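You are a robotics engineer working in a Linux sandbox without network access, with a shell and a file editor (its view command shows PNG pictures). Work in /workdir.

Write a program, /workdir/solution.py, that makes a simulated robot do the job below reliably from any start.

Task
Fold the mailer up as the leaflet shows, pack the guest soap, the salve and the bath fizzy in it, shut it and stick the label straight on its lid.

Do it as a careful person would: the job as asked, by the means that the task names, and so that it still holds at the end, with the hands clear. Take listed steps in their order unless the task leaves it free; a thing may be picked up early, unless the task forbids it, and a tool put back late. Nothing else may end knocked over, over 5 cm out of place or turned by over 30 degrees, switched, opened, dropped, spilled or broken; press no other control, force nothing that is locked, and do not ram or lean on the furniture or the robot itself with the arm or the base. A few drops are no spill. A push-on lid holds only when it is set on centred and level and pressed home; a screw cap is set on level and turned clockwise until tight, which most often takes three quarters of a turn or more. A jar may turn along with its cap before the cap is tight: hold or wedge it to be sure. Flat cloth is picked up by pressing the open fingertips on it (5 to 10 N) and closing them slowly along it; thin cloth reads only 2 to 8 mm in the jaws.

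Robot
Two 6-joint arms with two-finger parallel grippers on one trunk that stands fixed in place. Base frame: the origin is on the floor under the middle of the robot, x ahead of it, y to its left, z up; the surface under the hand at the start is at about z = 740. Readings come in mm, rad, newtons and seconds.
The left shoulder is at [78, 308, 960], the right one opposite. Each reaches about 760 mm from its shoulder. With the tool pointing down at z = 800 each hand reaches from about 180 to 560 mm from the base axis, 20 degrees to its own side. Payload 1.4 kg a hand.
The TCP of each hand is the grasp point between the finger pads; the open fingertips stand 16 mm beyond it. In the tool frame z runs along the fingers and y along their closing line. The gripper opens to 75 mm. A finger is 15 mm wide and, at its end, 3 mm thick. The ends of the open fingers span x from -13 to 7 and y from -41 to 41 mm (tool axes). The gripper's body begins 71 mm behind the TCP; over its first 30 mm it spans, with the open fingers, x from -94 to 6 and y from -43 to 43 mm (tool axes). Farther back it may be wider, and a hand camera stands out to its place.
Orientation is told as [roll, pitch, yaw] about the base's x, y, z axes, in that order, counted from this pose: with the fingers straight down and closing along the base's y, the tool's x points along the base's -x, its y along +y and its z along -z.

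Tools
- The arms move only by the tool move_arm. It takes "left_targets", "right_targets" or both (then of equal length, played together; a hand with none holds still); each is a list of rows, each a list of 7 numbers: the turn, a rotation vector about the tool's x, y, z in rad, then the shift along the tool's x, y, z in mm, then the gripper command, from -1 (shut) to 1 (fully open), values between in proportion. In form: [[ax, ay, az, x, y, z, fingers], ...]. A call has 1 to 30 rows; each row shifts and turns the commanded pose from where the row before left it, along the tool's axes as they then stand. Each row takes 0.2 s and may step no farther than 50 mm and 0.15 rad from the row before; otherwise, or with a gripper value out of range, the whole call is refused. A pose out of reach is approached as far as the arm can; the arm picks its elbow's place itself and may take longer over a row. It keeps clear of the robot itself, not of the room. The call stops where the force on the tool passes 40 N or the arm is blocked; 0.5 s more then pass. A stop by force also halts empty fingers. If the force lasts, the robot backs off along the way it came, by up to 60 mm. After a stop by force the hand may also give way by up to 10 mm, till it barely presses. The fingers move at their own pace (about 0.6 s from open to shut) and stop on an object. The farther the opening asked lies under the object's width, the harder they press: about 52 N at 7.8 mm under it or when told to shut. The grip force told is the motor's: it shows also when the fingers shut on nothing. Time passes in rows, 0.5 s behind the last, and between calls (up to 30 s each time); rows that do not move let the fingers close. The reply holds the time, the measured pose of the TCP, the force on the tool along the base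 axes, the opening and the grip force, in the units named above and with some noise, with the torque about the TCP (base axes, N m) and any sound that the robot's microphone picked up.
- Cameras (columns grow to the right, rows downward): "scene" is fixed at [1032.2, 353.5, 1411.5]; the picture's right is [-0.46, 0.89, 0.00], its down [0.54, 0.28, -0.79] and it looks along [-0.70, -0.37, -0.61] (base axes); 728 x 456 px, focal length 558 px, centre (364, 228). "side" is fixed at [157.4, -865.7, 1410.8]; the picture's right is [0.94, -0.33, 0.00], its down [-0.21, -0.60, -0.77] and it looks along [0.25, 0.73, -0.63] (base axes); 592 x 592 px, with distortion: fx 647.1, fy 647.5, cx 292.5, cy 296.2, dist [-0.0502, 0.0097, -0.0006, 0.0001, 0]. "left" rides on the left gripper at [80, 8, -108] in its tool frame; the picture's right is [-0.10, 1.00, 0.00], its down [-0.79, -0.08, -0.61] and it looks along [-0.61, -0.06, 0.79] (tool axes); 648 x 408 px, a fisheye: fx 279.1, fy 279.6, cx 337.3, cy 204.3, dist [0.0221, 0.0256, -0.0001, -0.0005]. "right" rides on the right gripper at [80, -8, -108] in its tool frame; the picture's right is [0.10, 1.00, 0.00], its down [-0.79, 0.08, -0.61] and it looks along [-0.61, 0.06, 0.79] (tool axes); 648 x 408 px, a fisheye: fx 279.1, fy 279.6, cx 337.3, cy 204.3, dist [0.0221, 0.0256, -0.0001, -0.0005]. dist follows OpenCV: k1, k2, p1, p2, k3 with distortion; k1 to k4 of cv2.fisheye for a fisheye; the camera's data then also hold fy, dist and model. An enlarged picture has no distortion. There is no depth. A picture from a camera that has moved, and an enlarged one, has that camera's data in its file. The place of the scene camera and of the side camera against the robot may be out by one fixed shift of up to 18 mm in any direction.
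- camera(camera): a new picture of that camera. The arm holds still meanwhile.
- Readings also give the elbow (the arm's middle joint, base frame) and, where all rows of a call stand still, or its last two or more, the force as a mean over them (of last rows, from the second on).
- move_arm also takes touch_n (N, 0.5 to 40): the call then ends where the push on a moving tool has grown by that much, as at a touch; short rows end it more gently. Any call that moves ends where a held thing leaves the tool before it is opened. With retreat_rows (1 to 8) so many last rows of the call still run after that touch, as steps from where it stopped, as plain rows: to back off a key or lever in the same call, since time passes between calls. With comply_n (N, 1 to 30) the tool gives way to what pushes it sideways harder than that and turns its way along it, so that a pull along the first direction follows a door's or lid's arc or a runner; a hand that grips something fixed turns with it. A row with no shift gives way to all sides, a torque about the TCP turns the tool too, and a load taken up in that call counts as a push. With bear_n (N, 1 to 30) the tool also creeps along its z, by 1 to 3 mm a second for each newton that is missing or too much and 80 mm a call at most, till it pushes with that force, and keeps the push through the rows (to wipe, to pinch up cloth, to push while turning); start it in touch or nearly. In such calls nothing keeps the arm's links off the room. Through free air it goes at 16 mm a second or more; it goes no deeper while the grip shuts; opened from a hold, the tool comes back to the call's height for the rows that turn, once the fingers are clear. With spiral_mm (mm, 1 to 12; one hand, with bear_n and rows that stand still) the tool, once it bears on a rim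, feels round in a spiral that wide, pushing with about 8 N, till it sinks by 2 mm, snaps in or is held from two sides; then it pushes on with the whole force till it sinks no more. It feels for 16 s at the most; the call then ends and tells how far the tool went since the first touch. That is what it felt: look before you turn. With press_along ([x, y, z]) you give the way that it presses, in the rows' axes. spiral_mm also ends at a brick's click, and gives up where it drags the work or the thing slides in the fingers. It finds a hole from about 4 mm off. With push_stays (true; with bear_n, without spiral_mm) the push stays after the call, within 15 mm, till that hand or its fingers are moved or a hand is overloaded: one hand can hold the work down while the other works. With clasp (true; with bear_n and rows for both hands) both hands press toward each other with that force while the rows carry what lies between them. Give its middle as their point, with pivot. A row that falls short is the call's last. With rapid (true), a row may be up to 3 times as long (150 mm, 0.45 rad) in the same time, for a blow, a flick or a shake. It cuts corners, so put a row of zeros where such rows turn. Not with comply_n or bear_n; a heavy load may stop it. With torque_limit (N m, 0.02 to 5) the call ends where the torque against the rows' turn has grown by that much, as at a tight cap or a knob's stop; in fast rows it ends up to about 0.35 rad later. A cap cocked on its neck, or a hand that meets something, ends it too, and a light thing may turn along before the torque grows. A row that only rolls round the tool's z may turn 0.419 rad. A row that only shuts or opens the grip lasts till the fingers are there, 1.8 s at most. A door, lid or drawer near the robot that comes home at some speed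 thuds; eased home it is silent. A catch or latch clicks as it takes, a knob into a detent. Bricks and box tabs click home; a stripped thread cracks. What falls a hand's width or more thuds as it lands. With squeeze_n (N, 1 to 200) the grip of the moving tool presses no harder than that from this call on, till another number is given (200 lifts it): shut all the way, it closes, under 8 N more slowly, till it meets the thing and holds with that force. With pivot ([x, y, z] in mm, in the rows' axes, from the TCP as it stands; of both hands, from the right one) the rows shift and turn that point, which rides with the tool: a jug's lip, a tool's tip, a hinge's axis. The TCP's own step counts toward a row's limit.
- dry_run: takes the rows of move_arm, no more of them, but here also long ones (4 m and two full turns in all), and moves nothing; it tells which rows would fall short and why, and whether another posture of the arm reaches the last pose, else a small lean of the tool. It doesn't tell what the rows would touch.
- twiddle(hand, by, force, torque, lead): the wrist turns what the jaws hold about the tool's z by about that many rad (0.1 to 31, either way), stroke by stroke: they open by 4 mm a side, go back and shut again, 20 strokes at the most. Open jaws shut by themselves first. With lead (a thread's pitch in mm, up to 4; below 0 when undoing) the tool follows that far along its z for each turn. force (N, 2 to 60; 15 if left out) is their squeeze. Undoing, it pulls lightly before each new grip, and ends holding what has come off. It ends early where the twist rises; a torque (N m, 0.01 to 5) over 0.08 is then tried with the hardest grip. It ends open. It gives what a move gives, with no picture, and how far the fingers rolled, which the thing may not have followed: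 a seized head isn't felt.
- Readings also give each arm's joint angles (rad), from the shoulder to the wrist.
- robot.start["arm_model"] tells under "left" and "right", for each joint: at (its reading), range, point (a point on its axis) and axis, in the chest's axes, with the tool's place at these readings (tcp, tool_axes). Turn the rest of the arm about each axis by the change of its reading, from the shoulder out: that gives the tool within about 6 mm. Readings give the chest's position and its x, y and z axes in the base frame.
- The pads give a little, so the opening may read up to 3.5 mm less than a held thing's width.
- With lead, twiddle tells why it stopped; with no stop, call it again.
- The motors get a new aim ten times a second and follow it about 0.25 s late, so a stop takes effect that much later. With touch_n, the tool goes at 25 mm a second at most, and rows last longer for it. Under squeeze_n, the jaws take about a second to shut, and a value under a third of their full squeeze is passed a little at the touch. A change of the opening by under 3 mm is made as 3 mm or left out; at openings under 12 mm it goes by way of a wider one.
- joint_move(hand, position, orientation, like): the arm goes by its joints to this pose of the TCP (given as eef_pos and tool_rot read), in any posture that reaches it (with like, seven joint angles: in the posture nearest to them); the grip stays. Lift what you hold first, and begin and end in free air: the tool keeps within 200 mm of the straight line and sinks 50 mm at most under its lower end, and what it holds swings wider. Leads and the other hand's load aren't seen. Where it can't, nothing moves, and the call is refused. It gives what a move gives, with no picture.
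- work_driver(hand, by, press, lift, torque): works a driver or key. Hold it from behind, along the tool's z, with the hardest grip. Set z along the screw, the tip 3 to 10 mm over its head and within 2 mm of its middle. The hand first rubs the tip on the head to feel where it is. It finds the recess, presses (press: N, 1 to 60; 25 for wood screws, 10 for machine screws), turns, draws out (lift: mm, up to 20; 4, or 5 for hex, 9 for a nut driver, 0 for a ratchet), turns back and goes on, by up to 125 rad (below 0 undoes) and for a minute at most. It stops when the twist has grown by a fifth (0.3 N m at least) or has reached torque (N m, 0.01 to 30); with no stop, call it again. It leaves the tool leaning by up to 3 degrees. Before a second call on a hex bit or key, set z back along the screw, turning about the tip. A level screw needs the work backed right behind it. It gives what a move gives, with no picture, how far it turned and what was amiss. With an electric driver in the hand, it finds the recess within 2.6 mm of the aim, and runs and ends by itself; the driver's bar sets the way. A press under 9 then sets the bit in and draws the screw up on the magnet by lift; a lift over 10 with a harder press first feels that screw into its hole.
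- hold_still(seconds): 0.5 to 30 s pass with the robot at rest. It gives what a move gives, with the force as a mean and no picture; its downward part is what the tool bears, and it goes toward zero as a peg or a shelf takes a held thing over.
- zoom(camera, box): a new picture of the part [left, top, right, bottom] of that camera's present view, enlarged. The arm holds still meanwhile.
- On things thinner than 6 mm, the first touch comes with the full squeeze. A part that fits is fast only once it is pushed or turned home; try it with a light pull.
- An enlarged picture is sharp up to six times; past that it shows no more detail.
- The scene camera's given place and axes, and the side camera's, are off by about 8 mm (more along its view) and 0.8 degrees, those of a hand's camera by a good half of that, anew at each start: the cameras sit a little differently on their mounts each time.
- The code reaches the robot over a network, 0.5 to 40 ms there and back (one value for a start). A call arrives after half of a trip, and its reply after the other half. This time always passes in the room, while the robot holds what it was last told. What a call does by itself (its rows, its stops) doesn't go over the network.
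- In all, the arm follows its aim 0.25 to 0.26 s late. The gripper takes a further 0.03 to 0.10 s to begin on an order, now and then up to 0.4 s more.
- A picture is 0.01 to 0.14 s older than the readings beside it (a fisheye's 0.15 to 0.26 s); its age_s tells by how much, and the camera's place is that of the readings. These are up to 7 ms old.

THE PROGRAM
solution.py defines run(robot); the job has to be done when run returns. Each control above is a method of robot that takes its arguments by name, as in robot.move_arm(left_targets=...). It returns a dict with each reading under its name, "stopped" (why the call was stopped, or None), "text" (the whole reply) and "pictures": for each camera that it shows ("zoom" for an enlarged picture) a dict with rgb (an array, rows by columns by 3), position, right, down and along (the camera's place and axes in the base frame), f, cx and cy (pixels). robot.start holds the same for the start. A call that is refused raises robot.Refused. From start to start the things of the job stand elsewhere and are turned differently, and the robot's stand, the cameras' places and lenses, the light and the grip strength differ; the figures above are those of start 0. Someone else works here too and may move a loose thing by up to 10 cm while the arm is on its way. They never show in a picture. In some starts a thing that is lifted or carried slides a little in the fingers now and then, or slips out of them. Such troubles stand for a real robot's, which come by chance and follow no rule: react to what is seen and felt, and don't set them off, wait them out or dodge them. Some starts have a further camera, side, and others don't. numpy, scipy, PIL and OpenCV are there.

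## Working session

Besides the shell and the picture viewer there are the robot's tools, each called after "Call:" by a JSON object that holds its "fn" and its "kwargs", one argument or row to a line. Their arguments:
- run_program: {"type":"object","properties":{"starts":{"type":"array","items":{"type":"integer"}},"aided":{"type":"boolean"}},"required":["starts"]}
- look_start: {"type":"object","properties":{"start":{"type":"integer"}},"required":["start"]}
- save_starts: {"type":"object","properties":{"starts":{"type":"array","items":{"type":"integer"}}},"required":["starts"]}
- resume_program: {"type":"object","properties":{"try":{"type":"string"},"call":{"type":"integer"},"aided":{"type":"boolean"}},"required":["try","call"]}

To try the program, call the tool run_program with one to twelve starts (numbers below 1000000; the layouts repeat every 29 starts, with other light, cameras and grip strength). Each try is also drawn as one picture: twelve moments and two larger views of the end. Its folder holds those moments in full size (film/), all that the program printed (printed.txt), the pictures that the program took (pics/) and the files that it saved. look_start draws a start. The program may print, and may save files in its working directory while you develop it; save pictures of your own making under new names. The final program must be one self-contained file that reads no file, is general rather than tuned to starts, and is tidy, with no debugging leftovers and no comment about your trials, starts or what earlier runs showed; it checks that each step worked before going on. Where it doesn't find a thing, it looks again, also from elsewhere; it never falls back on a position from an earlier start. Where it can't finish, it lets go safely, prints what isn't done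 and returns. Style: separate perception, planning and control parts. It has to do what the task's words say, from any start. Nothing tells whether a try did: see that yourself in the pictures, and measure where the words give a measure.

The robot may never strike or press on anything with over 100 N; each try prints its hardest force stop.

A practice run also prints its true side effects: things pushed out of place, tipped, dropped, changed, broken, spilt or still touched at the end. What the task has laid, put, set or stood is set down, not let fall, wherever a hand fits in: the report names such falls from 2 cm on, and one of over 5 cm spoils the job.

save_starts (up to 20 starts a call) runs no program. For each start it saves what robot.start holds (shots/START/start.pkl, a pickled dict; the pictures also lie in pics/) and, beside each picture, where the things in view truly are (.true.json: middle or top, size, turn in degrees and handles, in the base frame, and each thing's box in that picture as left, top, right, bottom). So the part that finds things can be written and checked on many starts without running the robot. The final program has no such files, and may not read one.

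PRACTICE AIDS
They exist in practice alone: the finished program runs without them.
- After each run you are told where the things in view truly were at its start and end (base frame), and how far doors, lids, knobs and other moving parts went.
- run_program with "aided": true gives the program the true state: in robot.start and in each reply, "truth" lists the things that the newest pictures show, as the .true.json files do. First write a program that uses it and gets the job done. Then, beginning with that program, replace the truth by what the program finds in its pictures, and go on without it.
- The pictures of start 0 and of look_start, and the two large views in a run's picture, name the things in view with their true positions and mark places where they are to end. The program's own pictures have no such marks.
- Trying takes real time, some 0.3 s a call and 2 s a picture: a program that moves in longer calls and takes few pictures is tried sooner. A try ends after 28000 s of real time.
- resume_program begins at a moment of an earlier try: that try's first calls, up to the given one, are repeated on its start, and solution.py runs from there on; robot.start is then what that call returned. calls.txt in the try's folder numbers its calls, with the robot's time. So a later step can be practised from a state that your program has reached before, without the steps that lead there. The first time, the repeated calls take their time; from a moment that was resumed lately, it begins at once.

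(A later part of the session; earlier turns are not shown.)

```bash
cd /workdir && wc -l src/*.py && cat lg.sh sum.sh
```

```text
   109 src/00_head.py
    74 src/10_mailer.py
   176 src/20_arm.py
   220 src/30_view.py
   132 src/32_things.py
   120 src/34_folded.py
    82 src/40_plan.py
   150 src/42_room.py
   384 src/45_folds.py
    55 src/46_goods.py
    76 src/47_pack.py
    74 src/48_places.py
   144 src/50_control.py
   193 src/55_worker.py
   617 src/60_job.py
  2606 total
#!/bin/bash
# lg.sh run start [from] [to]
A=1; [ -n "$3" ] && A="/= $3/"
sed -n "$A,/= ${4:-zzz}/p" /workdir/runs/$1_start$2/log.txt | grep -av 'pinned\|moved -\?[01],-\?[01],-\?0   ' | sed 's/-0\b\([^.]\)/0\1/g; s/| off -\?[01],-\?[01],0 z[01] tilt0//; s/ z[01] tilt0//; s/ 0\.[0-9]s$//; s/|  |/|/; s/ t[0-9]\+ / /; s/the commanded pose is now.*//; s/|\s*$//' | cut -c1-150
#!/bin/bash
# sum.sh RUN : outcome, warnings (4 per start at most) and label place of each start
cd /workdir; date; for d in runs/$1_start*; do grep -a "FAILED\|MISHAP" $d/log.txt | grep -av INJECTED | sed "s#^#${d:14} #" | cut -c1-120; grep -a '!!\|  route' $d/log.txt | grep -av "heard: click\|held thing left" | head -4 | sed "s#^ *#${d:14} #; s/, approached as far as the arm can: row [0-9]*//; s/the force on the tool passed its limit at//; s/(the readings.*//" | cut -c1-130; done; ./py tmp/p4.py $1 | cut -d"[" -f1,2 | cut -c10- | tr '\n' ' '
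```

```bash
cd /workdir && cat src/60_job.py
```

```text
# ======================================================================================
# The job
# ======================================================================================

class Job(Worker):
    """The steps of the job."""

    def __init__(self, robot):
        super().__init__(robot)
        self.goods = {}
        self.label = None
        self.flap_angle = 91

    def survey(self):
        """Find the flat blank, and calibrate the arms and the cameras on it."""
        rig = self.rig
        self.rest()
        for _ in attempts("the flat mailer can't be measured"):
            before = {camera: self.look(camera) for camera in rig.lenses}
            self.box, shots = find_blank(before.values()), []
            for hand in HANDS:
                for goal in survey_poses(hand, self.box):
                    self.travel({hand: goal})
                    shots.append((hand, self.look(hand), rig.read(hand)))
                self.rest(hand)
            sightings = [(hand, read, locate_camera(view, self.box)) for hand, view, read in shots]
            sightings = [sighting for sighting in sightings if sighting[2] is not None]
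            if len(sightings) > 0.7 * len(shots) and same_blank(before["scene"], self.look("scene")):
                break
        rays = {hand: fingertip_ray([view for name, view, _ in shots if name == hand], rig.models[hand].mount)
                for hand in HANDS}
        self.box = calibrate(rig.models, sightings, rays, self.box)
        for camera in rig.fixed:
            view = rig.look(camera, apply(self.box, 1.2 * mailer_points({})))
            seen = locate_camera(view, self.box)
            if seen is not None:
                rig.fixed[camera] = self.box @ seen @ inverse(view.pose)
        for hand, view, read in shots:
            view.pose = rig.models[hand].camera_on(rig.models[hand].true_pose(read))
        views = [view for _, view, _ in shots]
        self.room.set_leaflet(find_leaflet(views, self.box))
        self.room.table_edge = find_table_edge(views + [*map(self.look, rig.fixed)], self.box)
        for hand, model in rig.models.items():
            self.room.misread[hand] = model.misread(grip((300, -100 * SIDE[hand], TABLE_Z + 40), 180, (-25, 0)))

    def search(self, hand, find, names):
        """The frames of these things, as a hand's camera sees them from above."""
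        spots = [(x, -SIDE[hand] * y, TABLE_Z) for y in (300, 150) for x in (450, 300, 600)]
        found = find([self.look(camera) for camera in (hand, *self.rig.fixed)])
        for spot in spots:
            likely = [np.mean([frame[:3, 3] for frame in found.values()], 0)] if found else []
            for point in likely + [np.array(spot)]:
                self.travel({hand: viewing_pose(self.room, hand, point, self.obstacles(hand))})
                found = find([self.look(hand)])
                if all(name in found for name in names):
                    return found
        raise Failure("can't find the " + " and the ".join(name for name in names if name not in found))

    def locate_goods(self, names):
        def region(points):
            return self.room.within_bounds(points) & (np.linalg.norm((points - self.box[:3, 3])[..., :2], axis=-1) > 40)

        self.goods = self.search("left", lambda views: find_goods(views, names, region), names)
        self.room.blocks |= {name: (self.goods[name], 0, GOODS[name]) for name in names}

    def explore(self):
        self.locate_goods(GOODS)
        self.label = self.search("right", find_label, ["label"])["label"]
        self.room.furnish(self.label, self.goods)

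    def place_blank(self):
        """Drag the flat blank to where the arms can work on it."""
        goal = plan_place(self.room, self.box, "flat", "walls")
        wanted, newtons = min(22, room_for(self.room, "flat", goal).min()), 12
        self.observe()
        for attempt in range(9):
            turn = abs(place_of(inverse(goal) @ self.box)[2])
            if room_for(self.room, "flat", self.box).min() > wanted - 1.5 * attempt and turn < 5 + attempt:
                break
            before = self.box
            self.drag(plan_drag(self.room, self.box, step_towards(self.room, self.box, goal), newtons))
            self.observe()
            if np.dot(separation(before, self.box), (1, 150)) < 6:
                newtons = min(newtons + 4, 24)
        require(room_for(self.room, "flat", self.box).min() > 0, "the flat mailer can't be brought within reach")
        self.rest()

    def take_flap(self, hold):
        """The flat flap is bent up by friction, till a finger fits under it."""
        lift, lower = lift_flap()
        scoop = scoop_flap() + [holding_flap(*hold, 14), holding_flap(*hold)]
        for _ in attempts("the lid's flap doesn't come up", 5):
            with self.pinned("left", [(x, 172) for x in (30, 50, 70)], lift + scoop, against=(-1, 0)):
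                self.do("right", brace_flap())
                self.go("right", lift, 30)
                self.rig.wait(3)
                self.go("right", lower + scoop)
            if self.holds("right", 4, 3):
                break
            self.let_go("right", FORK, 50, 0)

    def heave(self, start, bent, slack):
        """The back wall is bent up by the lid's flap."""
        stroke = swing_lid(start, bent)
        with self.pinned("left", [(10, y) for y in (-20, -5, 10)], stroke, {"back": bent[0]}):
            self.go("right", stroke)
            self.rig.wait(SETTING_TIME)
            self.go("right", swing_lid(bent, slack, effort=0), 80)
        self.angles |= {"back": slack[0], "right flap": slack[1]}
        self.rest("left")

    def start_back_wall(self):
        """Bend the back wall up and pull the mailer to where there is more room; returns the hold on the flap."""
        goal, wall = self.better_place("walls", "ears"), self.angles["back"]
        hold, bent, slack, _ = plan_heave(self.room, "right", self.box, self.box if goal is None else goal, wall)
        if wall < 15:
            self.take_flap(hold)
        else:
            self.do("right", retake_flap(hold, self.angles["right flap"]))
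            require(self.holds("right"), "the lid's flap was missed")
        if wall < 40:
            self.heave(hold, bent, slack)
            hold = slack
        self.carry("right", goal, 0)
        return hold

    def catch_wall(self, slack, leant):
        """Leant back by its lid, the mailer lifts its front wall into the left hand."""
        catch = catch_front_wall()
        self.approach("left", catch[0])
        self.go("right", [holding_flap(*leant).but((0, 0, 10))])
        self.angles |= {"pitch": 13, "roll": -2, "back": leant[0] + 13, "right flap": leant[1]}
        self.observe("left", "pitch", "roll", "back")
        self.angles |= {"pitch": 6, "roll": 0, "front": 30, "back": slack[0], "right flap": 28}
        self.go("left", catch[:3])
        self.go_both({"left": catch[3:] + [anchor_front_wall(62)], "right": [holding_flap(*slack).but((0, 6, 0))]})
        require(self.holds("left", 5, 4), "the front wall was missed")
        self.angles["front"] = 54

    def set_back_wall(self):
        """The right hand bends the back wall past square, and then the flap flat again."""
        self.go("right", 2 * [self.last["right"].but(opening=36)]
                + regrip_flap(plan_second_heave(self.room, "right", self.box)[0])[:1])
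        for attempt in attempts("the lid's flap doesn't come flat again", 4):
            self.observe(None, "pitch", "roll", "back", "right flap")
            slope = self.angles["back"] - self.angles["pitch"]
            if attempt and self.angles["right flap"] < 8 + 3 * attempt:
                break
            start, bent, slack = plan_second_heave(self.room, "right", self.box, min(slope + 11, 56))
            regrip = regrip_flap(start)
            self.go("right", [regrip[0].but(back=45 * (attempt > 0)), *regrip])
            require(self.holds("right"), "the lid's flap was missed")
            self.go("right", swing_lid(start, bent))
            self.rig.wait(SETTING_TIME)
            self.go("right", swing_lid(bent, slack, effort=0), 80)
            self.rig.wait(5 * SETTING_TIME)
            self.go("right", leave_flap(slack), 80)
            self.angles |= {"back": 58, "right flap": 6}

    def set_front_wall(self):
        self.go("left", [anchor_front_wall(104)])
        self.rig.wait(SETTING_TIME)
        self.go("left", [anchor_front_wall(62)])
        self.leave_front_wall()
        self.angles |= {"pitch": 0, "roll": 0, "front": 56}

    def raise_walls(self):
        hold = self.start_back_wall()
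        _, bent, slack, leant = plan_heave(self.room, "right", self.box, self.box, hold[0], hold[2:])
        if slack[0] > hold[0] + 3:
            self.heave(hold, bent, slack)
            hold = slack
        self.catch_wall((hold[0], *slack[1:]), (hold[0] - 25, *leant[1:]))
        as_caught = self.box
        self.set_back_wall()
        self.rebase(as_caught)
        self.set_front_wall()
        self.observe("left", "front", "back")
        require(min(self.angles["front"], self.angles["back"]) > 42, "the front and back walls don't stay up")

    def take_front_wall(self):
        wall = self.angles["front"]
        around = holding_front(max(wall, 68), opening=36)
        around = around.but(holding_front(wall).pose[:3, 3] - around.pose[:3, 3])
        self.do("left", [around.but((0, -4, 0), back=45), around.but((0, -4, 0)), around.but(opening=0.0)])
        require(self.holds("left"), "the front wall was missed")
        self.go("left", [holding_front(100).but((0, 0, 5))])
        self.angles["front"] = 88

    def move_by_front_wall(self, *stages):
        goal = self.better_place(*stages)
        if goal is not None:
            self.go("left", [holding_front(100).but((0, 0, 5))])
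            self.carry("left", goal, 0)
        self.go("left", [holding_front(90).but(force=2 * DOWN)])

    def leave_front_wall(self):
        held = self.last["left"].but(force=np.zeros(3))
        self.go("left", [held] + [held.but((0, -4, 0), back, opening=44) for back in (0, 40)], 80)

    def turn_ear_in(self, hand, wall, degrees):
        self.line_up(hand, fold_ear(wall, self.angles[wall], degrees)[0][0], "back")
        push, leave = fold_ear(wall, self.angles[wall], degrees)
        self.go(hand, push)
        self.rig.wait(SETTING_TIME)
        self.go(hand, leave, 80)
        self.angles[f"{hand} {wall} ear"] = sprung_back(degrees)

    def press_ears(self):
        """The right hand bears down on both right ears, and so holds both walls up."""
        self.line_up("right", stand_back_wall(52)[0], "back", "lid")
        slack, more = self.angles["back"], 0.0
        for attempt in attempts("the back wall doesn't stand up straight", 4):
            stroke = stand_back_wall(slack, more)
            self.go("right", stroke[:2])
            self.go("right", stroke[2:], 30)
            self.angles["back"] = HELD_BACK_WALL
            self.observe(None, "back")
            if abs(HELD_BACK_WALL - self.angles["back"]) < 1.8 + 0.6 * attempt:
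                break
            more += np.clip(0.8 * (HELD_BACK_WALL - self.angles["back"]), -4, 4)
            self.go("right", stroke[:0:-1])

    def flatten_wing(self, hand):
        """A wing that is up already would be in the way of the work on the ears."""
        with self.pinned(hand, [(135, 0)], [self.last[OTHER[hand]]]):
            self.rig.wait(2 * SETTING_TIME)
        self.angles[f"{hand} outer"] = 10

    def fold_right_ears(self):
        self.take_front_wall()
        self.move_by_front_wall("first ear", "ears", "right side")
        if self.angles["right outer"] > 20:
            self.flatten_wing("right")
        self.turn_ear_in("right", "front", OVERFOLD)
        self.move_by_front_wall("ears", "right side", "left side")
        self.turn_ear_in("right", "back", OVERFOLD)
        self.press_ears()
        self.leave_front_wall()

    def fold_left_ears(self):
        for wall in ("front", "back"):
            self.turn_ear_in("left", wall, 132)
        self.do("left", take_ears())
        require(self.holds("left"), "the left ears were missed")
        self.withdraw("right", (0, 0, 5), (30, 0, 50))
        self.angles |= {"left front ear": 90, "left back ear": 90}

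    def raise_side(self, hand):
        """The holding hand tips the box, so that this hand can take the wing's end and bend the wing up."""
        holder, scoop = OTHER[hand], scoop_wing()
        self.check_walls(hand, scoop[0])
        level = self.last[holder]
        self.go(holder, placed(turn_about((98, 0, 0), (0, 1, 0), 9), [level]))
        self.go(hand, scoop[1:3])
        self.go_both({hand: scoop[3:], holder: [level]})
        require(self.holds(hand), f"the {hand} wing was missed")
        for attempt in attempts(f"the {hand} wing doesn't get past the lid's flap"):
            with contextlib.suppress(Blocked):
                self.go(hand, raise_wing(12 * attempt))
            if self.held_off(hand, RIGHTWARD) < 9:
                break
            self.go(hand, raise_wing(12 * attempt)[4::-1])
        self.rig.wait(SETTING_TIME)
        self.go(hand, leave_wing(), 80)
        self.angles |= {f"{hand} outer": 53, f"{hand} top": 6, f"{hand} inner": 8}

    def check_walls(self, hand, step):
        self.line_up(hand, step, "front", "back")
        require(min(self.angles["front"], self.angles["back"]) > 76 and self.rig.gap(OTHER[hand]) > 1,
                "the front and back walls aren't held up")
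        self.angles |= {"front": 88, "back": 87}

    def roll_side(self, hand, stroke):
        self.check_walls(hand, stroke[0])
        self.go(hand, stroke)
        for attempt in attempts(f"the {hand} inner wall doesn't roll in"):
            for step in squeeze_wing(4 * attempt):
                with contextlib.suppress(Blocked):
                    self.go(hand, [step], 20)
            if self.holds(hand, DOUBLE_WALL - 1.3 + attempt, 2 + attempt):
                break
        self.angles |= {f"{hand} {part}": 90 for part in ("outer", "top", "inner", "front ear", "back ear")}

    def seat_side(self, hand):
        """The fingers slide down the double wall, so that friction pushes its tabs into their slots."""
        with contextlib.suppress(Blocked):
            for squeeze, newtons in ((12, 0), (12, 10), (12, 20), (19, 28), (19, 36)):
                if not self.rig.clicked:
                    self.go(hand, [holding_side(newtons)], 20, squeeze_n=squeeze)

    def stays_up(self, hand):
        """Let go of a double wall, and see whether its tabs keep it up."""
        self.let_go(hand)
        self.approach(hand, pressing_side(0)[0])
        folded = dict(self.angles)
        self.angles |= {f"{hand} outer": 51, f"{hand} top": 45, f"{hand} inner": 64}
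        self.observe(None, f"{hand} outer")
        if self.angles[f"{hand} outer"] < 62:
            return False
        self.angles = folded
        return True

    def latch_side(self, hand):
        self.do(hand, pressing_side(0)[:2])
        with contextlib.suppress(Blocked):
            self.go(hand, pressing_side(33)[2:], 20)
            self.rig.wait(3)
        self.withdraw(hand, (0, 0, 5), (0, 0, 40))

    def fold_side(self, hand):
        """Bend a wing up and roll it in till its tabs click."""
        if self.angles[f"{hand} outer"] < 38:
            self.raise_side(hand)
        self.rig.clicked = False
        self.roll_side(hand, roll_wing() if self.angles[f"{hand} inner"] < 40 else roll_wing_again())
        self.seat_side(hand)
        for attempt in attempts(f"the {hand} wall's tabs don't click home", 7):
            if self.rig.clicked:
                break
            if not self.stays_up(hand):
                self.roll_side(hand, roll_wing_again())
            elif attempt % 2:
                self.hold_side(hand)
            else:
                self.latch_side(hand)
                continue
            self.seat_side(hand)

    def hold_side(self, hand):
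        self.do(hand, take_side())
        require(self.holds(hand, DOUBLE_WALL, 3), f"the box's {hand} side was missed")

    def fold_right_side(self):
        self.carry("left", self.better_place("right side", "left side"))
        self.fold_side("right")
        self.let_go("right")

    def fold_left_side(self):
        self.hold_side("right")
        self.let_go("left")
        self.carry("right", self.better_place("left side", "packing"))
        self.fold_side("left")
        self.let_go("left")
        self.let_go("right", 30)
        self.rest()

    def move_box(self, *stages):
        goal = self.better_place(*stages)
        if goal is not None:
            self.hold_side("right")
            self.carry("right", goal)
            self.let_go("right", 30)
            self.rest("right")
            self.observe()

    def feel_floor(self, tip, floor):
        """The open left hand sinks till it bears on a floor; returns by how much it was higher than thought."""
        rig = self.rig
        with contextlib.suppress(Blocked):
            rig.move({"left": [(pose((0, 0, up)) @ tip, 70) for up in (35, 4)]}, 60)
            for depth in range(0, 29, 4):
                before = rig.tip("left")[2, 3]
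                rig.move({"left": [(pose((0, 0, -depth)) @ tip, 70)] * 2})
                if depth and before - rig.tip("left")[2, 3] < 1.8 or rig.force("left")[2] > 28:
                    break
        return np.clip(floor - 1 - finger_edges(rig.tip("left"), 70)[:, 2].min(), -5, 18)

    def pick(self, name, tip):
        """Lift a good by this hold, if it still lies there; returns the hold as it was taken."""
        rig, expected = self.rig, self.goods[name]
        hold = inverse(expected) @ tip
        self.travel({"left": pose((0, 0, 55)) @ tip}, 70)
        view = self.look("left")
        seen = fit_thing([view], name, expected)
        if seen is not None and separation(seen, expected)[0] < 20:
            error = (0, 0, self.feel_floor(seen @ hold, expected[2, 3]))
            rig.models["left"].correct(rig.read("left"), error)
            view.pose = pose(error) @ view.pose
            surer = fit_thing([view], name, seen)
            tip = (seen if surer is None else surer) @ hold
            rig.move({"left": [(tip, 70)] * 3}, 60)
            rig.move({"left": [(tip, 0.0)]}, squeeze_n=10)
            rig.move({"left": [(pose((0, 0, up)) @ tip, 0.0) for up in (0, 0, 85)]}, 80)
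        return tip

    def has_load(self, tolerance=30):
        """Whether the left hand is shut on a good; one that it holds askew passes only a wide tolerance."""
        return self.rig.opening["left"] == 0 and self.holds("left", GOOD_WIDTH, tolerance)

    def set_down(self, name, x, pitch):
        """Carry the held good to its berth and leave it there, unless it slips away before."""
        low = setting_down(x, pitch, self.angles["lid"])
        self.travel({"left": self.path("left", [low.but((0, 0, 80))])[0][0]}, speed=120)
        self.observe("left")
        if self.has_load():
            self.go("left", [low.but((0, 0, up)) for up in (70, 0)])
            if self.has_load():
                del self.goods[name], self.room.blocks[name]
            self.go("left", [low.but((0, 0, up), opening=58) for up in (0, 0, 0, 85)], 70)

    def put_back(self, tip):
        """A good that is still in the hand is set down again where it was taken."""
        if self.has_load():
            here = self.here("left")
            self.go("left", [here.but((0, 0, max(0, 90 - here.pose[2, 3])))])
            self.travel({"left": pose((0, 0, 85)) @ tip}, speed=120)
            with contextlib.suppress(Blocked):
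                self.rig.move({"left": [(pose((0, 0, 4)) @ tip, 0.0)]}, 40)
            self.let_go("left", 70)

    def pack_good(self, name, x, pitches):
        for _ in attempts(f"the {name} isn't packed", 4):
            tip, pitch = plan_pick(self.room, "left", name, self.goods,
                                   reachable_pitches(self.room, "left", self.box, x, pitches), self.obstacles("left"))
            tip = self.pick(name, tip)
            with self.room.loaded("left", [(0, 0, -4, 1.3 * GOODS[name][0])]):
                try:
                    if self.has_load(5):
                        self.set_down(name, x, pitch)
                finally:
                    self.put_back(tip)
            if name not in self.goods:
                break
            self.locate_goods(list(self.goods))

    def pack(self):
        self.move_box("packing", "lid")
        for name, (x, pitches) in zip(GOODS, BERTHS):
            if name in self.goods:
                self.pack_good(name, x, pitches)
        self.rest("left")

    def fold_flap(self, hand):
        """The other hand clamps the lid while this one folds a flap; it ends pinching the flap."""
        self.observe(None, "lid")
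        self.do(OTHER[hand], with_lid(self.angles["lid"], clamp_tuck()) + clamp_tuck()[-1:])
        require(self.holds(OTHER[hand]), "the tuck was missed")
        self.angles["lid"] = 0
        for attempt in attempts(f"the {hand} flap doesn't stay folded"):
            push, leave = fold_ear("lid", 89, 158 + 4 * attempt)
            self.do(hand, push)
            self.rig.wait(SETTING_TIME)
            self.go(hand, leave, 80)
            self.angles[f"{hand} flap"] = 95
            self.observe(hand, f"{hand} flap")
            if self.angles[f"{hand} flap"] > 89 - attempt:
                break
        self.pinch_flap(hand)

    def pinch_flap(self, hand):
        self.do(hand, square_flap(self.flap_angle, self.angles["lid"]))
        require(self.holds(hand), f"the {hand} flap was missed")
        self.angles[f"{hand} flap"] = self.flap_angle

    def release_flap(self, hand):
        apart = self.last[hand].but(opening=20)
        self.go(hand, [apart, apart, apart.but(back=55)], 120)
        self.rest(hand)

    def fold_flaps(self):
        self.move_box("lid")
        self.fold_flap("right")
        self.go("left", [clamp_tuck()[index] for index in (1, 1, 0)], 100)
        self.rest("left")
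        self.release_flap("right")
        self.fold_flap("left")

    def fold_tuck(self):
        self.go("right", [self.last["right"].but(opening=14, force=np.zeros(3)), holding_tuck(0, 0, 35, opening=14)]
                + 2 * [holding_tuck(0, 0, 35)])
        require(self.holds("right"), "the tuck was missed")
        self.go("right", [holding_tuck(0, tuck, 35) for tuck in np.linspace(0, 80, 5)])
        self.rig.wait(3)
        slack = holding_tuck(0, 44, 35)
        self.go("right", [slack, slack.but(opening=36), slack.but(back=55, opening=36)])
        self.angles["tuck"] = 44

    def roll_tuck_in(self):
        """The left hand steadies the lid by its flap, while the right one rolls the tuck round."""
        if not self.holds("left"):
            self.pinch_flap("right")
            self.release_flap("right")
            self.pinch_flap("left")
        roll = roll_tuck(self.angles["lid"])
        self.do("right", roll)
        self.angles["tuck"] = 75
        if self.held_off("right", -DOWN) > 8:
            self.go("right", roll[::-1])
            self.flap_angle -= 3
            raise Failure("a flap is in the tuck's way")
        self.release_flap("left")

    def swing_lid_down(self):
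        swing = lower_lid(self.angles["lid"])
        self.go("right", swing[:3])
        self.angles |= {"lid": 42, "tuck": 142}
        self.observe(None, "lid", "pitch")
        if self.angles["pitch"] < -6 or self.angles["lid"] < 30:
            self.go("right", swing[2::-1])
            self.angles |= {"lid": 0, "tuck": 75}
            self.flap_angle += 3
            raise Failure("the flaps don't go into the box")
        with contextlib.suppress(Blocked):
            self.go("right", swing[3:])
            self.rig.wait(3)
        self.withdraw("right", (0, 0, 10), (0, 0, 110))
        self.angles |= {"pitch": 0, "lid": 90, "tuck": 115}

    def shut_lid(self):
        """With the lid part way down, its flaps are in the box already; farther down, so is its tuck."""
        if self.angles["lid"] < 30:
            self.roll_tuck_in()
            self.swing_lid_down()
        elif self.angles["lid"] < TUCKED_LID:
            self.do("right", roll_tuck(self.angles["lid"])[1:])
            self.swing_lid_down()

    def press_lid_home(self):
        self.observe(None, "lid")
        for _ in attempts("the lid doesn't stay shut"):
            require(self.angles["lid"] > TUCKED_LID, "the tuck has sprung out of the box")
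            self.go("right", press_lid(self.angles["lid"]))
            self.rig.wait(3)
            self.withdraw("right", (0, 0, 10), (0, 0, 110))
            self.angles["lid"] = 90
            self.observe(None, "lid")
            if self.angles["lid"] > 75:
                break
        self.rest("right")

    def face_label_hand(self):
        """Turn the shut box till the right hand can lay the label straight on it; returns the holds for that."""
        for _ in attempts("the lid is out of reach for the label", 5):
            space, *holds = plan_label(self.room, self.label, self.box)
            turned = {hand: plan_label(self.room, self.label, moved(self.box, 0, 10, 15 * SIDE[hand]))[0] for hand in HANDS}
            hand = max(turned, key=turned.get)
            if space > min(16, turned[hand] - 2):
                return holds
            self.do(hand, nudge())
            self.rest(hand)
            self.observe()

    def peel_label(self):
        """Take the label off its feeder by its free end; returns the hold with which to lay it."""
        for _ in attempts("the label's feeder doesn't stay in its place"):
            self.label = self.search("right", find_label, ["label"])["label"]
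            self.room.set_feeder(self.label)
            take, lay = self.face_label_hand()
            self.approach("right", placed(inverse(self.box) @ self.label, take_label(take))[0])
            seen = sight_thing(self.look("right"), "label", self.label)
            if seen is not None and separation(seen, self.label)[0] < 15:
                self.go("right", placed(inverse(self.box) @ seen, take_label(take)))
                return lay

    def fetch_label(self):
        """Bring the label over the lid and see how it hangs in the fingers; returns the stroke that lays it."""
        for _ in attempts("the label doesn't come off its feeder"):
            hold = self.peel_label()
            with self.room.loaded("right", label_balls(hold)):
                self.line_up("right", placed(LABEL_SPOT, lay_label(hold))[0])
            self.travel({"left": facing_pose(self.room, self.rig.tip("right") @ hanging_label(hold), self.obstacles("left"))})
            self.observe("left")
            hanging = self.rig.tip("right") @ hanging_label(hold)
            seen = fit_thing([self.look("left")], "loose label", hanging)
            if seen is not None:
                return placed(label_aim(inverse(seen) @ hanging), lay_label(hold))
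            self.rest("left")

    def stick_label(self):
        stroke = self.fetch_label()
        self.go("right", stroke[:2])
        self.go("right", stroke[2:], 30)
        self.approach("left", dab(30)[0].but((0, 0, 30)))
        self.go("left", dab(30)[:2])
        self.go("right", leave_label(stroke[-1]), 20)
        self.withdraw("right", (20, 0, 30))
        self.rest("right")
        self.go("left", dab(30)[2:] + dab(13) + dab(-9) + dab(-31))
        self.withdraw("left", (0, 0, 40))
        self.rest("left")

    def check_label(self):
        spot = apply(self.box, LABEL_SPOT[:3, 3])
        self.travel({"right": viewing_pose(self.room, "right", spot, self.obstacles("right"), 170)})
        self.observe("right")
        seen = fit_thing([self.look("right")], "loose label", self.box @ LABEL_SPOT)
        self.rest("right")
        require(seen is not None and (np.abs(place_of(inverse(self.box @ LABEL_SPOT) @ seen)) < (20, 10, 6)).all(),
                "the label isn't straight on the lid")


SIDE_CREASES = {hand: [f"{hand} outer", f"{hand} top", f"{hand} inner"] for hand in HANDS}
PARTS = {   # the steps of each part of the job, and the creases that a mishap in it can leave at any angle
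    "bring the mailer within reach": ([Job.place_blank], []),
    "raise its front and back walls": ([Job.raise_walls], ["front", "back", "right flap"]),
    "fold its ears and right side": ([Job.fold_right_ears, Job.fold_left_ears, Job.fold_right_side],
                                     ["front", "back", *SIDE_CREASES["right"]]),
    "fold its left side": ([Job.fold_left_side], SIDE_CREASES["left"]),
    "pack the goods": ([Job.pack], ["lid"]),
    "fold the lid's flaps": ([Job.fold_flaps, Job.fold_tuck], ["lid", "left flap", "right flap"]),
    "shut the lid": ([Job.shut_lid, Job.press_lid_home], ["lid", "tuck"]),
    "stick the label on": ([Job.stick_label], []),
    "get the label straight": ([Job.check_label], []),
}


def run(robot):
    job, undone = Job(robot), list(PARTS)
    try:
        job.work_through([Job.survey, Job.explore], [], 1)
        for part, (steps, creases) in PARTS.items():
            job.work_through(steps, creases)
            undone.remove(part)
        print("Done.")
    except Failure as trouble:
        print(f"Stopped because {trouble}. Not done: {', '.join(undone)}.")
```

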